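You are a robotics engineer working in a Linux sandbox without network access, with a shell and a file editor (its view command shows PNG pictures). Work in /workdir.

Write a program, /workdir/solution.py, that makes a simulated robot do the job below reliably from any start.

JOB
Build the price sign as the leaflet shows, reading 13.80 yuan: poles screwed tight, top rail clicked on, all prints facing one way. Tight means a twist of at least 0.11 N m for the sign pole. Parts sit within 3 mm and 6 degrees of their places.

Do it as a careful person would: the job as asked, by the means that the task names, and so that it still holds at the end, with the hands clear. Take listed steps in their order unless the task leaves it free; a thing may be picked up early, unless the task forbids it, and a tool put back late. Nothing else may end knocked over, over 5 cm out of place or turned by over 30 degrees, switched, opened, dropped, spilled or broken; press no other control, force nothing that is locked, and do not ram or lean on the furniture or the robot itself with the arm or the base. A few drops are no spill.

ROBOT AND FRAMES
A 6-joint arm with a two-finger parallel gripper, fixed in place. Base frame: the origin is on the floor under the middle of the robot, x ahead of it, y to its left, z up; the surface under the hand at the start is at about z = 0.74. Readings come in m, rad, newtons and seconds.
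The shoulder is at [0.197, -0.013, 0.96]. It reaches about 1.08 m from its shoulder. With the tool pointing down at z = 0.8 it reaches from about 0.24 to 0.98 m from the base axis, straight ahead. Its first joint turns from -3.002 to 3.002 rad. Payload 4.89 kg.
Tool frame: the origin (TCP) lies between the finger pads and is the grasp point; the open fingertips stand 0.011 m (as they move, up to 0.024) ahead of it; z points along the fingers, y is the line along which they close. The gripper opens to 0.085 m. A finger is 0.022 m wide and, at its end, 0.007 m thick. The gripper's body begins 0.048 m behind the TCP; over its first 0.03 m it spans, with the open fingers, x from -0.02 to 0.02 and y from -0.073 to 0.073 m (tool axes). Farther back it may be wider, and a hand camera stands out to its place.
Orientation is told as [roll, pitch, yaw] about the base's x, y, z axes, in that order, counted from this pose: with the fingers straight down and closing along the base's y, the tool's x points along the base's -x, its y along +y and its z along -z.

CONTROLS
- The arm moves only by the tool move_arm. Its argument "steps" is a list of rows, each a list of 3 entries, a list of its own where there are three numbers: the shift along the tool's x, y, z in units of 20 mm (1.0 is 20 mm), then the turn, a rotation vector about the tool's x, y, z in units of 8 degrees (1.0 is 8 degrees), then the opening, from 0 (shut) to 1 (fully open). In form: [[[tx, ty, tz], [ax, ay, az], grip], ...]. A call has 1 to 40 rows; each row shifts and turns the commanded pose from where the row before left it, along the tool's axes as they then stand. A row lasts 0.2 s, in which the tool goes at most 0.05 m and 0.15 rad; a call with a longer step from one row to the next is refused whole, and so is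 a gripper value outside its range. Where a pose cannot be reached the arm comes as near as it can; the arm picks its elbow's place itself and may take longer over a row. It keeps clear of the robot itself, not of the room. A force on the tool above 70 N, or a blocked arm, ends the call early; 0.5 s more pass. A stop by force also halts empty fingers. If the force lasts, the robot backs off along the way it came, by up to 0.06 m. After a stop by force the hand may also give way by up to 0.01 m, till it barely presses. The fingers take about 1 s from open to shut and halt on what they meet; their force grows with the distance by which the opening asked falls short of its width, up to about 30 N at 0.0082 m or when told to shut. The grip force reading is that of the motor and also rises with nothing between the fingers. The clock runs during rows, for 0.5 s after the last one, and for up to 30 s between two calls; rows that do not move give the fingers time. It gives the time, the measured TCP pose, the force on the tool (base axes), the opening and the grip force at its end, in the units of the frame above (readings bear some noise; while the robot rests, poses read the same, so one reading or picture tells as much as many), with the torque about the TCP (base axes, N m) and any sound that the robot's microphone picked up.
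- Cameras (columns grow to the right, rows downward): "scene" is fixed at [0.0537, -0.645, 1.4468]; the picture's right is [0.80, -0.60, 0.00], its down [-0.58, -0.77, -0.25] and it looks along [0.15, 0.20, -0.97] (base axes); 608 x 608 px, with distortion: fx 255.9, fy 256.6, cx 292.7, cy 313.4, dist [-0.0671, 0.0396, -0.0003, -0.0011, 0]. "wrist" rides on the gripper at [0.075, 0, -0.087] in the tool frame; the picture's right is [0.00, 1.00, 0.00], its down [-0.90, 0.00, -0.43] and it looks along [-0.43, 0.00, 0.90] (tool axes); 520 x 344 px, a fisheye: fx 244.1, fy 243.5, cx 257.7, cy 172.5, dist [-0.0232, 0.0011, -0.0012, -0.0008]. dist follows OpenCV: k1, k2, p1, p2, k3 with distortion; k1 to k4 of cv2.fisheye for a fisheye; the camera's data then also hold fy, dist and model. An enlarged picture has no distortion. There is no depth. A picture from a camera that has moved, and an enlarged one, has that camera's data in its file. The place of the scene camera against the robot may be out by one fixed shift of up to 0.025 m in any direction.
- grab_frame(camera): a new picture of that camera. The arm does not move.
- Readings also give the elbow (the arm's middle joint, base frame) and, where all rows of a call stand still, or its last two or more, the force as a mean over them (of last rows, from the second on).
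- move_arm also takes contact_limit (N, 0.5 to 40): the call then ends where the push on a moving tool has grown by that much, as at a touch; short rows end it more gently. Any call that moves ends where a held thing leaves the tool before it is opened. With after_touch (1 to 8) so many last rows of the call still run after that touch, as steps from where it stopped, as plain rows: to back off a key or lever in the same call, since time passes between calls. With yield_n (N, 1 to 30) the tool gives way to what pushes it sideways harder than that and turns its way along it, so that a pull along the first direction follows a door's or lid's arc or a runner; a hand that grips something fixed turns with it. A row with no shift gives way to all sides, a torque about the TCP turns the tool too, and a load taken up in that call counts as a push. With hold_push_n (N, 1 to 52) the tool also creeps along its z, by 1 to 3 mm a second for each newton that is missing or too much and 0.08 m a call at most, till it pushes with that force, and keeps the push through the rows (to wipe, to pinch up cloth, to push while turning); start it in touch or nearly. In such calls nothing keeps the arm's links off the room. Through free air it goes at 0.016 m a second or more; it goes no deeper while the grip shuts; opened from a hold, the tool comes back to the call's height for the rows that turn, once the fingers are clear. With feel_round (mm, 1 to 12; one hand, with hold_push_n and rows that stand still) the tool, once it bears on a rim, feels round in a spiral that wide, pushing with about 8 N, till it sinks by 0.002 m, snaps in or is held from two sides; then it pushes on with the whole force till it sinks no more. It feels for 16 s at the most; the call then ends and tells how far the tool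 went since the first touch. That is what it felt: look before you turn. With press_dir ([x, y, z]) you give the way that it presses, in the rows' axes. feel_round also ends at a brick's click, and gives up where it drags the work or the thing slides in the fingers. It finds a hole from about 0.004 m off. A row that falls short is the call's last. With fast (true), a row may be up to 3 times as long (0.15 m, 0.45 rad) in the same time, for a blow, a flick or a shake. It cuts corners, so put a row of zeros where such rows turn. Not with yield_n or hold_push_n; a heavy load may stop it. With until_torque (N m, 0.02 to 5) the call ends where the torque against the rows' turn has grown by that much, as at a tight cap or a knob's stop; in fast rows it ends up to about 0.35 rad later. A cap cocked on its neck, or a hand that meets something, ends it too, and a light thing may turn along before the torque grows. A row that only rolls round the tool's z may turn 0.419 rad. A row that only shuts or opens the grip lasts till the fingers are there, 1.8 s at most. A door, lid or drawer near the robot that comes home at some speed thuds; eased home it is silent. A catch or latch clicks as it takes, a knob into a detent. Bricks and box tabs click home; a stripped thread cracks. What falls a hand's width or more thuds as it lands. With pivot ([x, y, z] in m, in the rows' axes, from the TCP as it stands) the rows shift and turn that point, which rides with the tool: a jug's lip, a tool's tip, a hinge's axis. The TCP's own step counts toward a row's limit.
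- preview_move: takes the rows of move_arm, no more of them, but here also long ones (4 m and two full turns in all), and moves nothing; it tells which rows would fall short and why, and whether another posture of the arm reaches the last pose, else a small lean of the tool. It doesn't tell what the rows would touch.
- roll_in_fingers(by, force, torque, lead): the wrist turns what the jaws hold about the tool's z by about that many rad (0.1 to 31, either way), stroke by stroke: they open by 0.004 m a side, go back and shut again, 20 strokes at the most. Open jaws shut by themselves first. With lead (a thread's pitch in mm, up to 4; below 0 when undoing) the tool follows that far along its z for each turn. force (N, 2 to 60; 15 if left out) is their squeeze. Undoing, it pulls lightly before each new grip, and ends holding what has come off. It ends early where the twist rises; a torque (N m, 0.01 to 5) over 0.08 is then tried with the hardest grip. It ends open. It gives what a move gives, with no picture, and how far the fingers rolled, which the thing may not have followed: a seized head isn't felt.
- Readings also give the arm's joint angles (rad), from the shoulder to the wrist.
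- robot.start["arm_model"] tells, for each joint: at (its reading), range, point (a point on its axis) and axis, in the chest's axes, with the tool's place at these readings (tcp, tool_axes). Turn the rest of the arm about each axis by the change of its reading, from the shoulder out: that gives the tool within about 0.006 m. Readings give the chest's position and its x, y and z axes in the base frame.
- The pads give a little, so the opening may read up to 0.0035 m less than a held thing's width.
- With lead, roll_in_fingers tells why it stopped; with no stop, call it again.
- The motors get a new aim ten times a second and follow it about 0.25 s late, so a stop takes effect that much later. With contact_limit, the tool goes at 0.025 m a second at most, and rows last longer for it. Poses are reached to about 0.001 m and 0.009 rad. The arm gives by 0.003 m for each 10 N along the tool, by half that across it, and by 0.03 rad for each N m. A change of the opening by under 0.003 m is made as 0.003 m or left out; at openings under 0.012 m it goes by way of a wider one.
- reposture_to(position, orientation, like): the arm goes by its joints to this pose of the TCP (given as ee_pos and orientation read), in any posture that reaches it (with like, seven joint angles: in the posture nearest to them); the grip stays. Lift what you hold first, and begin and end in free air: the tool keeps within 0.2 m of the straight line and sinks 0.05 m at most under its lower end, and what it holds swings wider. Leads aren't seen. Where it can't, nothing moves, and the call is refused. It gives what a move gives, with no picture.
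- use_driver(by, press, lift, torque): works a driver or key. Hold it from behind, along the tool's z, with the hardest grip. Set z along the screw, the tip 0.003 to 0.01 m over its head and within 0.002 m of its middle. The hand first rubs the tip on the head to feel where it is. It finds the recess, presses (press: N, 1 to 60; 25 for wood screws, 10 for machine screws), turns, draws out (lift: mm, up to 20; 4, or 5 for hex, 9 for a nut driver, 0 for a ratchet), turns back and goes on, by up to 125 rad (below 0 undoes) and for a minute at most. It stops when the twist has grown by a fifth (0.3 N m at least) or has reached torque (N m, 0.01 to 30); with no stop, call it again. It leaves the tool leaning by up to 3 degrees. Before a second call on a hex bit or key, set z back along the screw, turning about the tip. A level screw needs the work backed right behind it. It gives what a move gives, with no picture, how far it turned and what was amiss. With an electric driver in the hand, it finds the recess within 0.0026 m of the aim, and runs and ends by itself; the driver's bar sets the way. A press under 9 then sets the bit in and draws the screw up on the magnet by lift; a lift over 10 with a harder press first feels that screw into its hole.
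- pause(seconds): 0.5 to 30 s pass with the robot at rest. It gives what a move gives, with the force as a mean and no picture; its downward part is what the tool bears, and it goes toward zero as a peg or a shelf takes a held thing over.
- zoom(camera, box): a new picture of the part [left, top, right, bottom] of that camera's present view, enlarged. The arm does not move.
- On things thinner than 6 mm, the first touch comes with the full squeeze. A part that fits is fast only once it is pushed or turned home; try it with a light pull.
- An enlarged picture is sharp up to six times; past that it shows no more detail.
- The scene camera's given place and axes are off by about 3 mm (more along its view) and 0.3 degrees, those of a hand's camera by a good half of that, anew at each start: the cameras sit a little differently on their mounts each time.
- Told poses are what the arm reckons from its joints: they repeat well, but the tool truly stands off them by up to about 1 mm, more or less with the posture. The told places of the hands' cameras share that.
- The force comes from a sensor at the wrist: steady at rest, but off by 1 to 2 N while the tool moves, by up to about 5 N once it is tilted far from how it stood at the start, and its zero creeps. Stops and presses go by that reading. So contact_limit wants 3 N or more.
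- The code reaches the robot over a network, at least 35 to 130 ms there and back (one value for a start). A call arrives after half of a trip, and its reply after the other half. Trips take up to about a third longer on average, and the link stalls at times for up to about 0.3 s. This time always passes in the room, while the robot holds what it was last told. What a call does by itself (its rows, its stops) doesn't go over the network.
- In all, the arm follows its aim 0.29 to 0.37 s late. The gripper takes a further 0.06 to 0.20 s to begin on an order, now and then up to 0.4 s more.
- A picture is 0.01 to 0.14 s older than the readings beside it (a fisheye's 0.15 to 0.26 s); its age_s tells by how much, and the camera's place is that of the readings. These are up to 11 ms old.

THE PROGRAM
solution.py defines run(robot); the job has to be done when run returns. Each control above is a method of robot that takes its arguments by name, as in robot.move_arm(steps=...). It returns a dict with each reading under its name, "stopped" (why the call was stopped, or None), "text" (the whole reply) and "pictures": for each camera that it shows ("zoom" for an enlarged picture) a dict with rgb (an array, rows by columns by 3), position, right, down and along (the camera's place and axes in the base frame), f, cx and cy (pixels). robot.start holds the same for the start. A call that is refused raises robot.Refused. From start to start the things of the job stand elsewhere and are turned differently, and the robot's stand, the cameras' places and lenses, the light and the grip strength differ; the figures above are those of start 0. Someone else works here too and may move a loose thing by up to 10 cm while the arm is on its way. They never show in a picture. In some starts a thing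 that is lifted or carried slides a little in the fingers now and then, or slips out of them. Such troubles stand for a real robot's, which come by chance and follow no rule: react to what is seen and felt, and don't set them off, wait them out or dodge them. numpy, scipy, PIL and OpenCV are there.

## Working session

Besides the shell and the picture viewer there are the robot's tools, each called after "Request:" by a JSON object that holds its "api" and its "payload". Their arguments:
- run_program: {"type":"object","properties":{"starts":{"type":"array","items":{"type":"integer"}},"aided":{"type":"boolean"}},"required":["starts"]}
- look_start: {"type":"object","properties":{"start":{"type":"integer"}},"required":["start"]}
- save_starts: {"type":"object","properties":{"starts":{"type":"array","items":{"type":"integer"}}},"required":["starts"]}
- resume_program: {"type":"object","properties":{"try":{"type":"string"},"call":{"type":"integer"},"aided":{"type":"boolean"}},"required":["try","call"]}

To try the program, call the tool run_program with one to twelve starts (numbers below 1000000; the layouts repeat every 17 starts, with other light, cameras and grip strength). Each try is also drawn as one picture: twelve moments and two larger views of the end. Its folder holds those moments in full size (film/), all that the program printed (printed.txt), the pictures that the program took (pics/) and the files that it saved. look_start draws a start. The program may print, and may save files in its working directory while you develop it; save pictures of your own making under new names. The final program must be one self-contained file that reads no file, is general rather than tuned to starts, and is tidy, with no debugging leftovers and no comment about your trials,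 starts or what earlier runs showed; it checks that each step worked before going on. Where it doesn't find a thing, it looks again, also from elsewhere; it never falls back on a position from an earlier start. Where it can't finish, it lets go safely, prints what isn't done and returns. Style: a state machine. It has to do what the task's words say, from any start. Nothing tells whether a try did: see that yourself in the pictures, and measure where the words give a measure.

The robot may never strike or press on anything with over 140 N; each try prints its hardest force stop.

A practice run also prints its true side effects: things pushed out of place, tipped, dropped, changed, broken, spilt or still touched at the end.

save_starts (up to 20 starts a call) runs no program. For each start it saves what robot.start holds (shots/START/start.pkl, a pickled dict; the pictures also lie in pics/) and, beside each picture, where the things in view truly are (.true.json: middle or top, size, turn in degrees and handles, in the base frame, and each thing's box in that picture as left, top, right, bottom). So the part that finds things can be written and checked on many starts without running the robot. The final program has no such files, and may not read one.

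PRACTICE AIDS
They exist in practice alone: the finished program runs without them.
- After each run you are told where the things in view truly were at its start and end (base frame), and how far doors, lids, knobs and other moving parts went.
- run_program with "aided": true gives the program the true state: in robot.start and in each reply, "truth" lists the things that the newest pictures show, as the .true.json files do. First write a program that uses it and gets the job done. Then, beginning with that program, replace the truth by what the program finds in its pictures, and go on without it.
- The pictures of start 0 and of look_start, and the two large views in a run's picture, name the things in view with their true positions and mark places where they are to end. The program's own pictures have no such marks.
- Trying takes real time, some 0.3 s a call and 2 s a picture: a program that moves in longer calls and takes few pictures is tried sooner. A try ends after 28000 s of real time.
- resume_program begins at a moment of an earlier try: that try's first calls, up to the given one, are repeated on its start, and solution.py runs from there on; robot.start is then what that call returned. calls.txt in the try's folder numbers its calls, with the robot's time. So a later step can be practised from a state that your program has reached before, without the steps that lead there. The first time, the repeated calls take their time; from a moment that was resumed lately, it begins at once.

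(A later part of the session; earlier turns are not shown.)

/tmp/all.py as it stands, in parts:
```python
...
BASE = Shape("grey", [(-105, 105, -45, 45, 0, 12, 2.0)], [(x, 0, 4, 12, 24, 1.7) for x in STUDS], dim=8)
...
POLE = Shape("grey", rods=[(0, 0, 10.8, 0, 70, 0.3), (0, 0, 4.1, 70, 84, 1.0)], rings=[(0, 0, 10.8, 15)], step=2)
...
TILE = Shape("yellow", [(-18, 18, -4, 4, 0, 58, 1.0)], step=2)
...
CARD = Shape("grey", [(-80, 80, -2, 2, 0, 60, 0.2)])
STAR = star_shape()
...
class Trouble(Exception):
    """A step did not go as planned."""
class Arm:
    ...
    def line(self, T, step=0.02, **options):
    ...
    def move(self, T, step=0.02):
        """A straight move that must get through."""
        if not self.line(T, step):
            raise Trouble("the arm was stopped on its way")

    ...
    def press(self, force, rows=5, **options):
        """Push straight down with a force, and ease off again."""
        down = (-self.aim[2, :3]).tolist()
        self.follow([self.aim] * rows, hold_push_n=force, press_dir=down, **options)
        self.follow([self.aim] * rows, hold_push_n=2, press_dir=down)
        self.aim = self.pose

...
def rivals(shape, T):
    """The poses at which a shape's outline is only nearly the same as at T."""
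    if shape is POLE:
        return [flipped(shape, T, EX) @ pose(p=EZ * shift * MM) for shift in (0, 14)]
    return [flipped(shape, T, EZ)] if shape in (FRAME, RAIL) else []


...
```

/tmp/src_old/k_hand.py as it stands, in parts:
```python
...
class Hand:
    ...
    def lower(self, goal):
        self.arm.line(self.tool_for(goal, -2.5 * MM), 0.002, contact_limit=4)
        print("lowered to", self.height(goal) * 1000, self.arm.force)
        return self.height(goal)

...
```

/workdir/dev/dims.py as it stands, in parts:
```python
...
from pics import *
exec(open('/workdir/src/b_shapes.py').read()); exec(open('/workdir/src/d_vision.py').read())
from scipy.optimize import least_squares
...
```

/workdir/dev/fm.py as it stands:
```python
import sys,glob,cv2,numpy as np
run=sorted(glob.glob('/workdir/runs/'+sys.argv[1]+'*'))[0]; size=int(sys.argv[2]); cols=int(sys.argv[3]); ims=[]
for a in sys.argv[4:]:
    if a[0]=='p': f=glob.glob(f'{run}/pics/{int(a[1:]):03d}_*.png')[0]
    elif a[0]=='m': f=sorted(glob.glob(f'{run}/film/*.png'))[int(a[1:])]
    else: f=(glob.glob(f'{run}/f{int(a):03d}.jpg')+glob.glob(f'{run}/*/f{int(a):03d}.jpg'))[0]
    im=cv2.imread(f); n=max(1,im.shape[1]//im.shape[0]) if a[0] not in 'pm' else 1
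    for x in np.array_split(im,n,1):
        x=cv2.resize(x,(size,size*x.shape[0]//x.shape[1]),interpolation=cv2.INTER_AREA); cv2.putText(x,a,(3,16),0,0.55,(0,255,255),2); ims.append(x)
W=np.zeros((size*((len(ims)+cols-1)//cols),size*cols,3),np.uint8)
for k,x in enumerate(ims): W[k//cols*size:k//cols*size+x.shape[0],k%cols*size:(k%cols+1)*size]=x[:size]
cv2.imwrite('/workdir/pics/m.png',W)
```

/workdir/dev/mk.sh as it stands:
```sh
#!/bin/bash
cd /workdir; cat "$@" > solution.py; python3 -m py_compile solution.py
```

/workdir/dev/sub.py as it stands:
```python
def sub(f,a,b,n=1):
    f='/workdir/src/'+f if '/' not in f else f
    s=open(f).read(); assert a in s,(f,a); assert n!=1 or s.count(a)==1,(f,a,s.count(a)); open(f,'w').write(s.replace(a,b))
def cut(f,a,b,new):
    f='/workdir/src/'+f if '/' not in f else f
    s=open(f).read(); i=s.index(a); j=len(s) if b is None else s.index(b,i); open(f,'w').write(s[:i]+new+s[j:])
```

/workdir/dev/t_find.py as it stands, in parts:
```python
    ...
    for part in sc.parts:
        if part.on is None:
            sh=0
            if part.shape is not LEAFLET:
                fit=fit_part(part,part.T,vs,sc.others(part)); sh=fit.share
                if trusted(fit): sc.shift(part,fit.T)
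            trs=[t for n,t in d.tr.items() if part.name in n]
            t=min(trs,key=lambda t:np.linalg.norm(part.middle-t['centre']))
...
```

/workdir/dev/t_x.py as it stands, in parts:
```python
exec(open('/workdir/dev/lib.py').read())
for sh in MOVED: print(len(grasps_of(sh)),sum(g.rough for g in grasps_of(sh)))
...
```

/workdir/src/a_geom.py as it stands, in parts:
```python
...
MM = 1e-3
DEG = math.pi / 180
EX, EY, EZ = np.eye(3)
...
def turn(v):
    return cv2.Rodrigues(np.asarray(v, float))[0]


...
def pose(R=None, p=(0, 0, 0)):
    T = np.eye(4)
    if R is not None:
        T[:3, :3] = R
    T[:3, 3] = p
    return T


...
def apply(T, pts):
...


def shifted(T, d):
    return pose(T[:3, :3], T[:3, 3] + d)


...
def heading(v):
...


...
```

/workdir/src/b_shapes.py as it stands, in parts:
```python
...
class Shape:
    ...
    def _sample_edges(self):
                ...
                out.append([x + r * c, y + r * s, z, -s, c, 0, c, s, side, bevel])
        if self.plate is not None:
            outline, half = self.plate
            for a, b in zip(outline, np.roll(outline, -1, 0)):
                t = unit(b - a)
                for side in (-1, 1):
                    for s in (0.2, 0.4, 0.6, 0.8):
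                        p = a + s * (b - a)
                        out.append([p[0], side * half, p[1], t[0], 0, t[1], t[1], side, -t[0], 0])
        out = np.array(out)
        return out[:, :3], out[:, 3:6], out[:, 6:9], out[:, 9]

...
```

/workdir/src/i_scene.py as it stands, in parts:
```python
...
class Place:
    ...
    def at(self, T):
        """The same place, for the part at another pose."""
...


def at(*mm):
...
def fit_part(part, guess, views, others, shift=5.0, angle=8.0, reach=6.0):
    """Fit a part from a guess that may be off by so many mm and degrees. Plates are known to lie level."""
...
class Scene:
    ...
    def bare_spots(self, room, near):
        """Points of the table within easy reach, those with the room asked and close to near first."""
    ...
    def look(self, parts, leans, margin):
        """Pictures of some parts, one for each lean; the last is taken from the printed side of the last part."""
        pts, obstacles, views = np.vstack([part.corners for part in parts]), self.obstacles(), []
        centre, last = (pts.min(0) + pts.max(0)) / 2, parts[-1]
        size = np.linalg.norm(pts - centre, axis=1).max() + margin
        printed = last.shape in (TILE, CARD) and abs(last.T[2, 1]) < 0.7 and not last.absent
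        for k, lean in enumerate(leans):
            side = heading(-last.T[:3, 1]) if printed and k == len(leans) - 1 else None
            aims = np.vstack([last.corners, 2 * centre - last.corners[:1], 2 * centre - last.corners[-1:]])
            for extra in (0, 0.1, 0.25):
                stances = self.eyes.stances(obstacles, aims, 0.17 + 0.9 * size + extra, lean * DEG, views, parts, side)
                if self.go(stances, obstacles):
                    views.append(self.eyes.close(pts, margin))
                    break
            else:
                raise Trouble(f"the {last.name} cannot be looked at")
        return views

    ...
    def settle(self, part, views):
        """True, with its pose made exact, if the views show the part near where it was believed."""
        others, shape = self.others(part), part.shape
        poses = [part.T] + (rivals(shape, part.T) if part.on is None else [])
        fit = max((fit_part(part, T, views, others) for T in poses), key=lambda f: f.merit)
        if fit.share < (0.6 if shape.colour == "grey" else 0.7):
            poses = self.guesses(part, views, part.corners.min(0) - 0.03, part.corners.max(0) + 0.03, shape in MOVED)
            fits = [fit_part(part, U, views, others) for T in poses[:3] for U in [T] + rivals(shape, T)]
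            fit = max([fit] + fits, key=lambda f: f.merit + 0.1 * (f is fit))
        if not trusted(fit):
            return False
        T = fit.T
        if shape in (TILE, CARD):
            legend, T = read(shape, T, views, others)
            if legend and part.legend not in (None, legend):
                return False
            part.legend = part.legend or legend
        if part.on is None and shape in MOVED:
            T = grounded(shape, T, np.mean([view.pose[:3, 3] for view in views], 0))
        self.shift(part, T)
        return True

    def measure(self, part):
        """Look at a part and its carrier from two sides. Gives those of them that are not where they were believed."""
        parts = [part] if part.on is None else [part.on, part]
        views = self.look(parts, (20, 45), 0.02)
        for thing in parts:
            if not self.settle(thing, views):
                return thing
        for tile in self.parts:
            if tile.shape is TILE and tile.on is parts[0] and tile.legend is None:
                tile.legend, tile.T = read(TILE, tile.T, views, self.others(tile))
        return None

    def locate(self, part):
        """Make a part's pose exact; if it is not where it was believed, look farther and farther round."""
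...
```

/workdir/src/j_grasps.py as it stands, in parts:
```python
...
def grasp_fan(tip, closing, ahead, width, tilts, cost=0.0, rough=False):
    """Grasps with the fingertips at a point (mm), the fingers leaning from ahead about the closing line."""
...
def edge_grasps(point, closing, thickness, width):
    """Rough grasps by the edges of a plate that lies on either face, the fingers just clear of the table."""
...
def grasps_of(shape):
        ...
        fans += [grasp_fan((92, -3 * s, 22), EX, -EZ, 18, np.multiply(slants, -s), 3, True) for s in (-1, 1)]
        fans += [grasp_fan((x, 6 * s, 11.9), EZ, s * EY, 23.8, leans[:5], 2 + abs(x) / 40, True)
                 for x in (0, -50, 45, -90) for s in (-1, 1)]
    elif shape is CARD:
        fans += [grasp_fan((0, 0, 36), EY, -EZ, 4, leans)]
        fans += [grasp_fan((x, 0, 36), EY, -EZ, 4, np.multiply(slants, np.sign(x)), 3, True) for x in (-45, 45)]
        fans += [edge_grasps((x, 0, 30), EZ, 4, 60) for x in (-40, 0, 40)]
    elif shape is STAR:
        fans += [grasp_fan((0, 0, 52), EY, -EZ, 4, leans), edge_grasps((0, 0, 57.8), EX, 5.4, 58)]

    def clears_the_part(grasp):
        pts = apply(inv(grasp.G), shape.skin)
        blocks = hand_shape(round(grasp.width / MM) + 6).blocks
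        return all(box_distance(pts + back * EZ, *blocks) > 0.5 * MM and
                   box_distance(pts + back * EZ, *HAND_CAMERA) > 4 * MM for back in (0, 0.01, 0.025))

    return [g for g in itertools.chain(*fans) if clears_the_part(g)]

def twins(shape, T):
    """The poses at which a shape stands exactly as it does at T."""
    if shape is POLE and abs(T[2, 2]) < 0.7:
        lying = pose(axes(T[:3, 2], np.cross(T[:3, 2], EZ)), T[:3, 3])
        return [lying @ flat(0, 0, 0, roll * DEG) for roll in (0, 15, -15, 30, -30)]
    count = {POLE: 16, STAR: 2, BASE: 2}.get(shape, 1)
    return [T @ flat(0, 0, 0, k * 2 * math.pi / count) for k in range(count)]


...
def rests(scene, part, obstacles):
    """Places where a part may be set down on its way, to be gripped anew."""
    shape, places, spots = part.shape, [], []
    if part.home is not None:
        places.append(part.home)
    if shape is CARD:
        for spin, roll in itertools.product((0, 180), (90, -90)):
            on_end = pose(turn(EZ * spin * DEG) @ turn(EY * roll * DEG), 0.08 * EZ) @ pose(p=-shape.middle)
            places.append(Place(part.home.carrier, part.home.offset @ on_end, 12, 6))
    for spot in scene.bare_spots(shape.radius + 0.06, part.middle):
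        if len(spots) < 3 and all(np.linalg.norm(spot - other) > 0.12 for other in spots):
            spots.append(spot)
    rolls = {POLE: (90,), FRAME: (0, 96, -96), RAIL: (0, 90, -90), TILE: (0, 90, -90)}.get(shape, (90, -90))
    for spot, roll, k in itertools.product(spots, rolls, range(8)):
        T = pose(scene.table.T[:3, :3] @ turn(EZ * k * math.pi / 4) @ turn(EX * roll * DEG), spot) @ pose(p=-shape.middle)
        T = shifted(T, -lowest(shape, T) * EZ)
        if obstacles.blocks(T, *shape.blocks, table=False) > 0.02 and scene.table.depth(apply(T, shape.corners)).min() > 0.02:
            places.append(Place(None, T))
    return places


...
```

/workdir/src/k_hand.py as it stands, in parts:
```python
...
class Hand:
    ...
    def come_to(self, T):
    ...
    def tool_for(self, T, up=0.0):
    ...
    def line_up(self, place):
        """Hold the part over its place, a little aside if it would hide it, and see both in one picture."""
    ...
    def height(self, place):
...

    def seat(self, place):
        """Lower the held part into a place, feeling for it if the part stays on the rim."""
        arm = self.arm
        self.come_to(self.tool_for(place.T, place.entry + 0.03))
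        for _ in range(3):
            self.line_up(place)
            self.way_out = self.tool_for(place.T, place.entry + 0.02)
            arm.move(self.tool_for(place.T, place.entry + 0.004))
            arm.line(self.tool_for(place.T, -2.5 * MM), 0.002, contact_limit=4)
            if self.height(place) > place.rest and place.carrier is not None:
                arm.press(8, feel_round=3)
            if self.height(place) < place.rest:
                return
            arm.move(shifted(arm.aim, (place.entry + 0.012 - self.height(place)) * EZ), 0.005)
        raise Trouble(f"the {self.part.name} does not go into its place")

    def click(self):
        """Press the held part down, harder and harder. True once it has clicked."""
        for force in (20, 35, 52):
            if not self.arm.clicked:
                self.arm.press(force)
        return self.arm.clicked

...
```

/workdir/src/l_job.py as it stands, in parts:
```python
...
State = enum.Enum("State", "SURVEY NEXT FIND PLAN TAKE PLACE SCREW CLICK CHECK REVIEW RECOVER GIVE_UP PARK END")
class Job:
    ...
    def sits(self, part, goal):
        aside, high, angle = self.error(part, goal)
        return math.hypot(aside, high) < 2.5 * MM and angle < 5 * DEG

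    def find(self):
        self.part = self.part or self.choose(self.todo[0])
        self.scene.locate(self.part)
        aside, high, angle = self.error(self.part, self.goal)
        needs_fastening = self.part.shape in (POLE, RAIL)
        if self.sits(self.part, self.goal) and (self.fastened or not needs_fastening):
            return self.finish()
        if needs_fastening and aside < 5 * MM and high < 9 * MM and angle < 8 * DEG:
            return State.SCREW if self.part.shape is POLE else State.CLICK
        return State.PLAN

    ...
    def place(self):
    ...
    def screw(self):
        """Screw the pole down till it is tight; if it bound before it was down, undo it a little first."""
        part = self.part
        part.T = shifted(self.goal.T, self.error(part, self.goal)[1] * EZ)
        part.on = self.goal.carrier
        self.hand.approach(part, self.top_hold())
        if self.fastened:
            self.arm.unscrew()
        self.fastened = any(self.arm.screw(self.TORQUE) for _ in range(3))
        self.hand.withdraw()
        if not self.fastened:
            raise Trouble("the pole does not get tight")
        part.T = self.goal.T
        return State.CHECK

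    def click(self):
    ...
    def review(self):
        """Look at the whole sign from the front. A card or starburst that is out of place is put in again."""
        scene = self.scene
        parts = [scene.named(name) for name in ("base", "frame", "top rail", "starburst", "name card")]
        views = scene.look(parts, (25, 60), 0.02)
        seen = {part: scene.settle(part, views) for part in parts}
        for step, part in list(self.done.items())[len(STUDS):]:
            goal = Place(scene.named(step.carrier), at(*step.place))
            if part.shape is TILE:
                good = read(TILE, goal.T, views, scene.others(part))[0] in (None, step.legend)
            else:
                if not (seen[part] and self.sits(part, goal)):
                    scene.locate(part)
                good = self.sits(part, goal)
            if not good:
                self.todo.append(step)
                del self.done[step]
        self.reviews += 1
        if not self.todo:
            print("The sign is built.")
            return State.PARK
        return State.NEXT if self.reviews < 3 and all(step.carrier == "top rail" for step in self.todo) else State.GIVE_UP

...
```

```bash
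cd /workdir; dev/lg 031_start3 200 | awk '/Done: click/{f=1} f' | grep -v "== next" | head -40| cut -c1-260; python3 dev/fm.py 031_start3 520 3 $(grep -E "fit [0-9]+ (approach|inspect) (CARD|STAR)" runs/031_start3/log.txt | awk '{print $2}') $(grep -E "fit [0-9]+ line_up RAIL" runs/031_start3/log.txt | awk '{print $2}')
```

```text
Done: click on the top rail.
== find call 505 t 1047 real 1112
      fit 88 settle CARD_HOLDER OK 0.96 392 [ 0.5 -0.8 -0.5] [-0.2 -0.  -0.1]
      fit 89 settle CARD OK 0.98 167 [-0.   1.   0.9] [1.2 0.2 0.1]
      read name 
== plan call 513 t 1059 real 1124
     plan name card rough=False w=4 open=[22, 22] goal=True carrier=top rail z=[ 0.  0. -1.] p=[ 0.   0.  60.4]
== take call 513 t 1059 real 1125
      fit 90 approach CARD OK 1.00 112 [-0.1  0.5  0.1] [-0.2  0.5 -0.1]
  [520] mv{6, contact_limit: 7} t: 1070.3; [0.7486, 0.5936, 0.8117]; F[0.6, -0.2, 0.0]; gap 0.0216
== place call 522 t 1074 real 1141
      fit 91 inspect CARD OK 1.00 48 [-0.9 -0.1 -0.3] [0.  0.6 0.1]
      fit 92 line_up RAIL OK 0.97 72 [-0.4  0.2 -0.1] [-0.   0.  -0.1]
  [529] mv{10, contact_limit: 4} t: 1085.0; [0.4036, 0.6748, 0.9779]; F[0.6, 1.2, 0.5]; gap 0.0041; stopped in row 7: the force on the tool changed by as much as was asked;cp now lies on the rows line
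     height 10.3 off [-1.2  0.3]
  [530] mv{5, hold_push_n: 8, feel_round: 3} t: 1103.1; [0.4051, 0.6776, 0.9689]; F[-3.8, -7.5, 9.2]; gap 0.0041; the tool went since the first touch: [0.0015, 0.0026, 0.0004]
  [531] mv{5, hold_push_n: 2} t: 1104.8; [0.4058, 0.6784, 0.9697]; F[-2.4, -4.8, 2.0]; gap 0.0041
     height 2.1 off [-4.1  1. ]
== check call 533 t 1109 real 1208
      fit 93 settle RAIL OK 0.95 190 [-0.4 -0.   0.2] [ 0.1 -0.2 -0.3]
      fit 94 settle CARD OK 0.97 157 [ 4.5 -1.1 -2. ] [-1.4  1.   0.2]
      read name 
     error name card 0.8 0.1 1.4°
Done: put in the name card.
== find call 541 t 1118 real 1218
      fit 95 settle CARD_HOLDER OK 0.88 492 [-0.7 -1.   0.7] [-0.   0.   0.2]
      fit 96 settle STAR OK 0.87 146 [ 0.4 -0.3  0.8] [ 0.1 -0.  -0. ]
== plan call 549 t 1128 real 1227
     plan starburst rough=False w=4 open=[22, 22] goal=True carrier=top rail z=[ 0.5  0.  -0.9] p=[-12.2   0.   73.1]
== take call 549 t 1128 real 1228
      fit 97 approach STAR OK 0.88 56 [ 0.2  0.1 -0. ] [-0. -0.  0.]
  [556] mv{6, contact_limit: 7} t: 1140.7; [0.8465, 0.5177, 0.8249]; F[-1.0, 0.7, -1.7]; gap 0.0221
== place call 558 t 1144 real 1242
      fit 98 inspect STAR OK 0.85 57 [ 0.7 -0.   0.3] [-0.  -0.7  0.1]
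      fit 99 line_up RAIL OK 0.98 124 [ 0.2  0.1 -0. ] [ 0.  -0.2 -0.1]
  [565] mv{14, contact_limit: 4} t: 1156.1; [0.3685, 0.5557, 0.9821]; F[0.4, -1.9, 0.0]; gap 0.0041; stopped in row 14: the force on the tool changed by as much as was asked;cp now lies on the rows li
     height 1.3 off [ 1.4 -0.1]
     height 1.3 off [ 1.4 -0.1]
== check call 567 t 1159 real 1262
      fit 100 settle RAIL OK 0.72 47 [-0.3 -1.1  0.5] [-2.4  0.4  0.2]
```

View /workdir/pics/m.png

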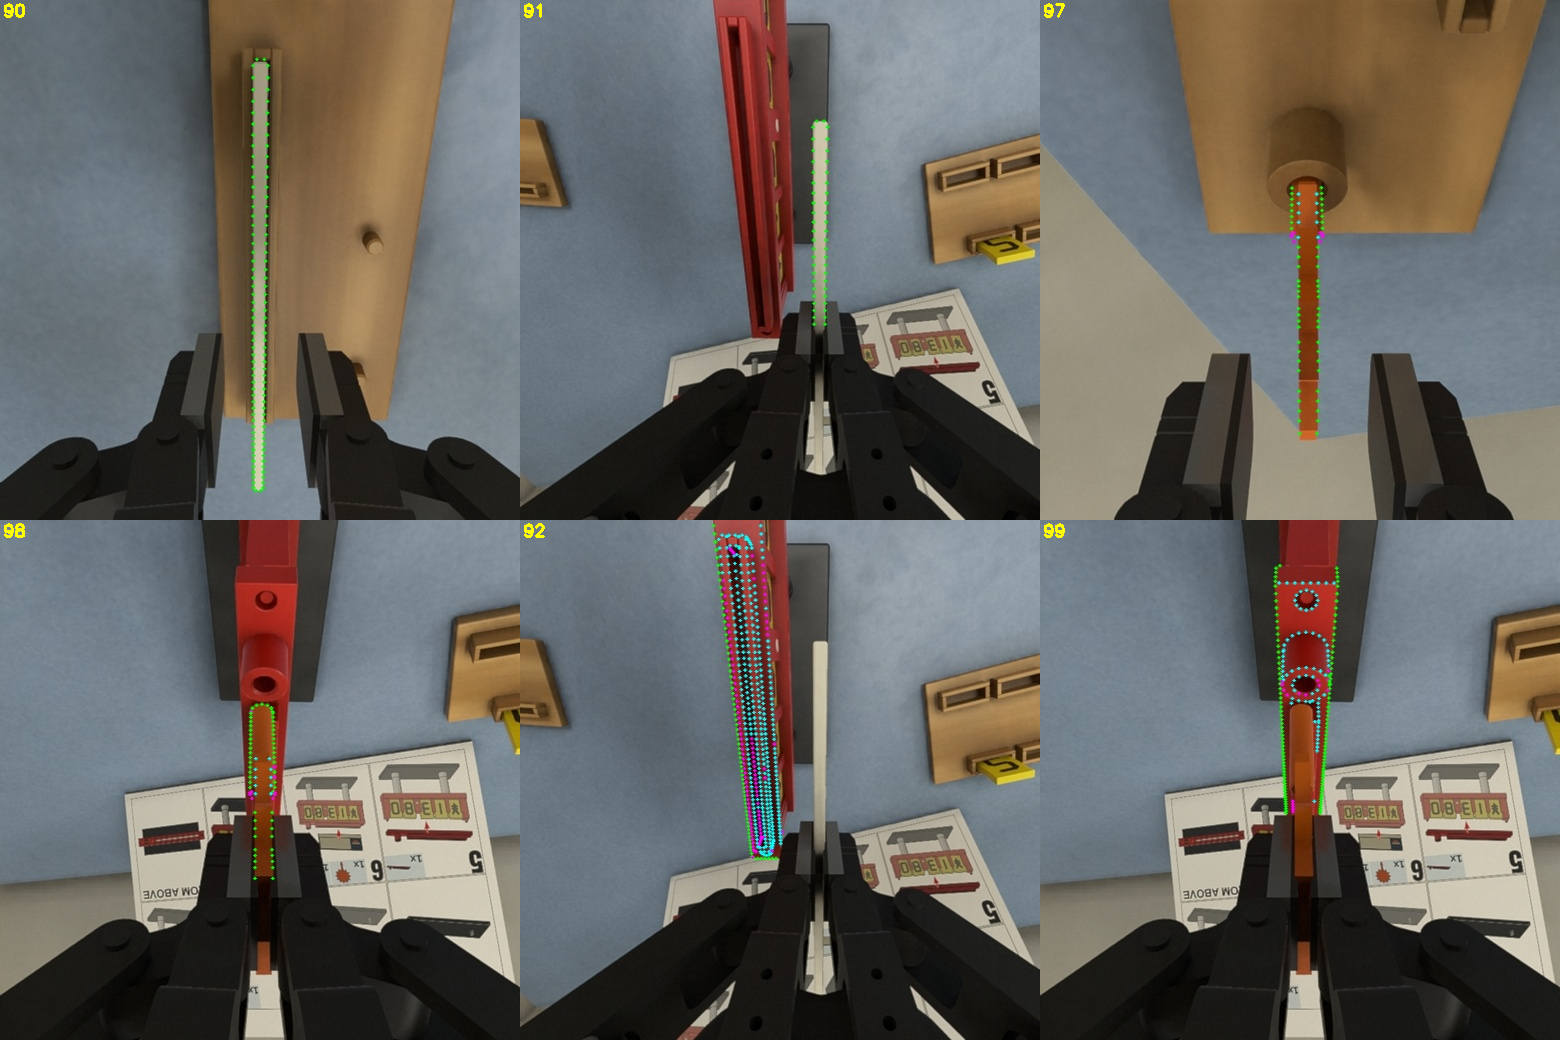

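```bash
cd /workdir; cat > /tmp/p.py <<'EOF'
import sys; sys.path.insert(0,'/workdir/dev')
from sub import *
sub('b_shapes.py','''                        out.append([p[0], side * half, p[1], t[0], 0, t[1], t[1], side, -t[0], 0])
''','''                        out.append([p[0], side * half, p[1], t[0], 0, t[1], t[1], side, -t[0], 0])
                out += [[a[0], s * half, a[1], *EY, t[1], 0, -t[0], 0] for s in (-0.4, 0, 0.4)]
''')
sub('j_grasps.py','''        fans += [grasp_fan((0, 0, 52), EY, -EZ, 4, leans), edge_grasps((0, 0, 57.8), EX, 5.4, 58)]
''','''        fans += [list(grasp_fan((0, 0, 52), EY, -EZ, 4, leans)), edge_grasps((0, 0, 57.8), EX, 5.4, 58)]
        for grasp in fans[0]:  # best with the camera low enough to see the stem
            grasp.cost = 6 * abs(grasp.G[2, 0] + 0.55)
''')
sub('j_grasps.py','{POLE: 16, STAR: 2, BASE: 2}','{POLE: 16, BASE: 2}')
cut('j_grasps.py','''    shape, places, spots = part.shape, [], []''','''    for spot in scene.bare_spots(shape.radius''','''    shape, home, places, spots = part.shape, part.home, [], []
    for spin, roll in itertools.product((0, 180) if home else (), (0, 90, -90) if shape is CARD else (0,)):
        T = pose(turn(EZ * spin * DEG) @ turn(EY * roll * DEG)) @ pose(p=-shape.middle)
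        places.append(home.at(home.T @ shifted(T, -apply(T, shape.corners)[:, 2].min() * EZ)))
''')
sub('i_scene.py','''the last is taken from the printed side of the last part."""''','''the first is taken from the printed side of the last part."""''')
sub('i_scene.py','''last.shape in (TILE, CARD) and abs''','''last.shape in (TILE, CARD, STAR) and abs''')
sub('i_scene.py','''        for k, lean in enumerate(leans):
            side = heading(-last.T[:3, 1]) if printed and k == len(leans) - 1 else None
''','''        for lean in leans:
            side = heading(-last.T[:3, 1]) if printed and not views else None
''')
sub('i_scene.py','self.look(parts, (20, 45), 0.02)','self.look(parts, (45, 20), 0.02)')
sub('l_job.py','scene.look(parts, (25, 60), 0.02)','scene.look(parts, (60, 25), 0.02)')
sub('i_scene.py','''        poses = [part.T] + (rivals(shape, part.T) if part.on is None else [])
        fit = max((fit_part(part, T, views, others) for T in poses), key=lambda f: f.merit)
''','''        if part.on is None:
            fit = max((fit_part(part, T, views, others) for T in [part.T] + rivals(shape, part.T)), key=lambda f: f.merit)
        else:
            unmoved, fit = fit_part(part, part.T, views, others, 0.5, 0.5, 2), fit_part(part, part.T, views, others)
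            fit = fit if fit.merit > unmoved.merit + 0.05 else unmoved
''')
sub('l_job.py','''        part = self.part
        self.scene.locate(part)
        if not self.sits''','''        part = self.part
        part.T = self.goal.T
        self.scene.locate(part)
        if not self.sits''')
sub('l_job.py','''        part.T = self.goal.T
        return State.CHECK
''','''        return State.CHECK
''')
sub('l_job.py','math.hypot(aside, high) < 2.5 * MM and angle < 5 * DEG','math.hypot(aside, high) < 3 * MM and angle < 6 * DEG')
cut('k_hand.py','''    def seat(self, place):''','''    def click(self):''','''    def lower(self, place):
        """Let the held part down; where it stays on a rim, press, then feel round. True once it stands on the bottom."""
        arm = self.arm
        for way in ({}, {"feel_round": 3}, None):
            touched = not arm.line(shifted(arm.aim, -(self.height(place) + place.rest) * EZ), 0.002, contact_limit=4)
            if self.height(place) < place.rest or place.carrier is None or way is None:
                return touched and self.height(place) < place.rest
            arm.press(8, **way)

    def seat(self, place):
        """Bring the held part to a place and into it."""
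        arm = self.arm
        self.come_to(self.tool_for(place.T, place.entry + 0.03))
        for _ in range(3):
            self.line_up(place)
            self.way_out = self.tool_for(place.T, place.entry + 0.02)
            arm.move(self.tool_for(place.T, place.entry + 0.012))
            arm.move(self.tool_for(place.T, place.entry + 0.005), 0.004)
            if self.lower(place):
                return
            arm.move(shifted(arm.aim, (place.entry + 0.012 - self.height(place)) * EZ), 0.005)
        raise Trouble(f"the {self.part.name} does not go into its place")

''')
EOF
python3 /tmp/p.py; sed -n 1,149p src/a_geom.py | grep -n "^def \|^class " ; python3 dev/t_x.py | grep -E "card [0-9]|star"
```

```text
22:def unit(v):
27:def turn(v):
31:def turn_vector(R):
35:def pose(R=None, p=(0, 0, 0)):
43:def flat(x, y, z, yaw):
47:def inv(T):
51:def apply(T, pts):
55:def shifted(T, d):
59:def axes(z, y):
66:def heading(v):
70:def level(a):
74:def wrap(a):
78:def apart(A, B):
84:def between(A, B, s):
89:class Kinematics:
name card 0 ['30:card holder/90', '25:goal/0'] 3.4s
name card 60 ['20:card holder/90', '25:goal/0'] 3.4s
name card 120 ['17:card holder/90', '25:goal/0'] 2.9s
name card 180 ['30:card holder/90', '25:goal/0'] 3.5s
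name card 240 ['20:card holder/90', '25:goal/0'] 3.4s
name card 300 ['17:table/90', '15:card holder/90', '25:goal/0'] 6.1s
starburst 0 ['3:card holder/0', '10:goal/0'] 1.4s
starburst 60 ['7:card holder/0', '10:goal/0'] 1.4s
starburst 120 ['8:card holder/0', '10:goal/0'] 1.4s
starburst 180 ['3:table/90', '5:card holder/0', '10:goal/0'] 2.6s
starburst 240 ['6:table/90', '5:card holder/0', '10:goal/0'] 2.6s
starburst 300 ['10:card holder/0', '10:goal/0'] 1.4s
```

```bash
cd /workdir; dev/mk.sh src/[a-l]_*.py dev/log.py
```

```text
(no output)
```

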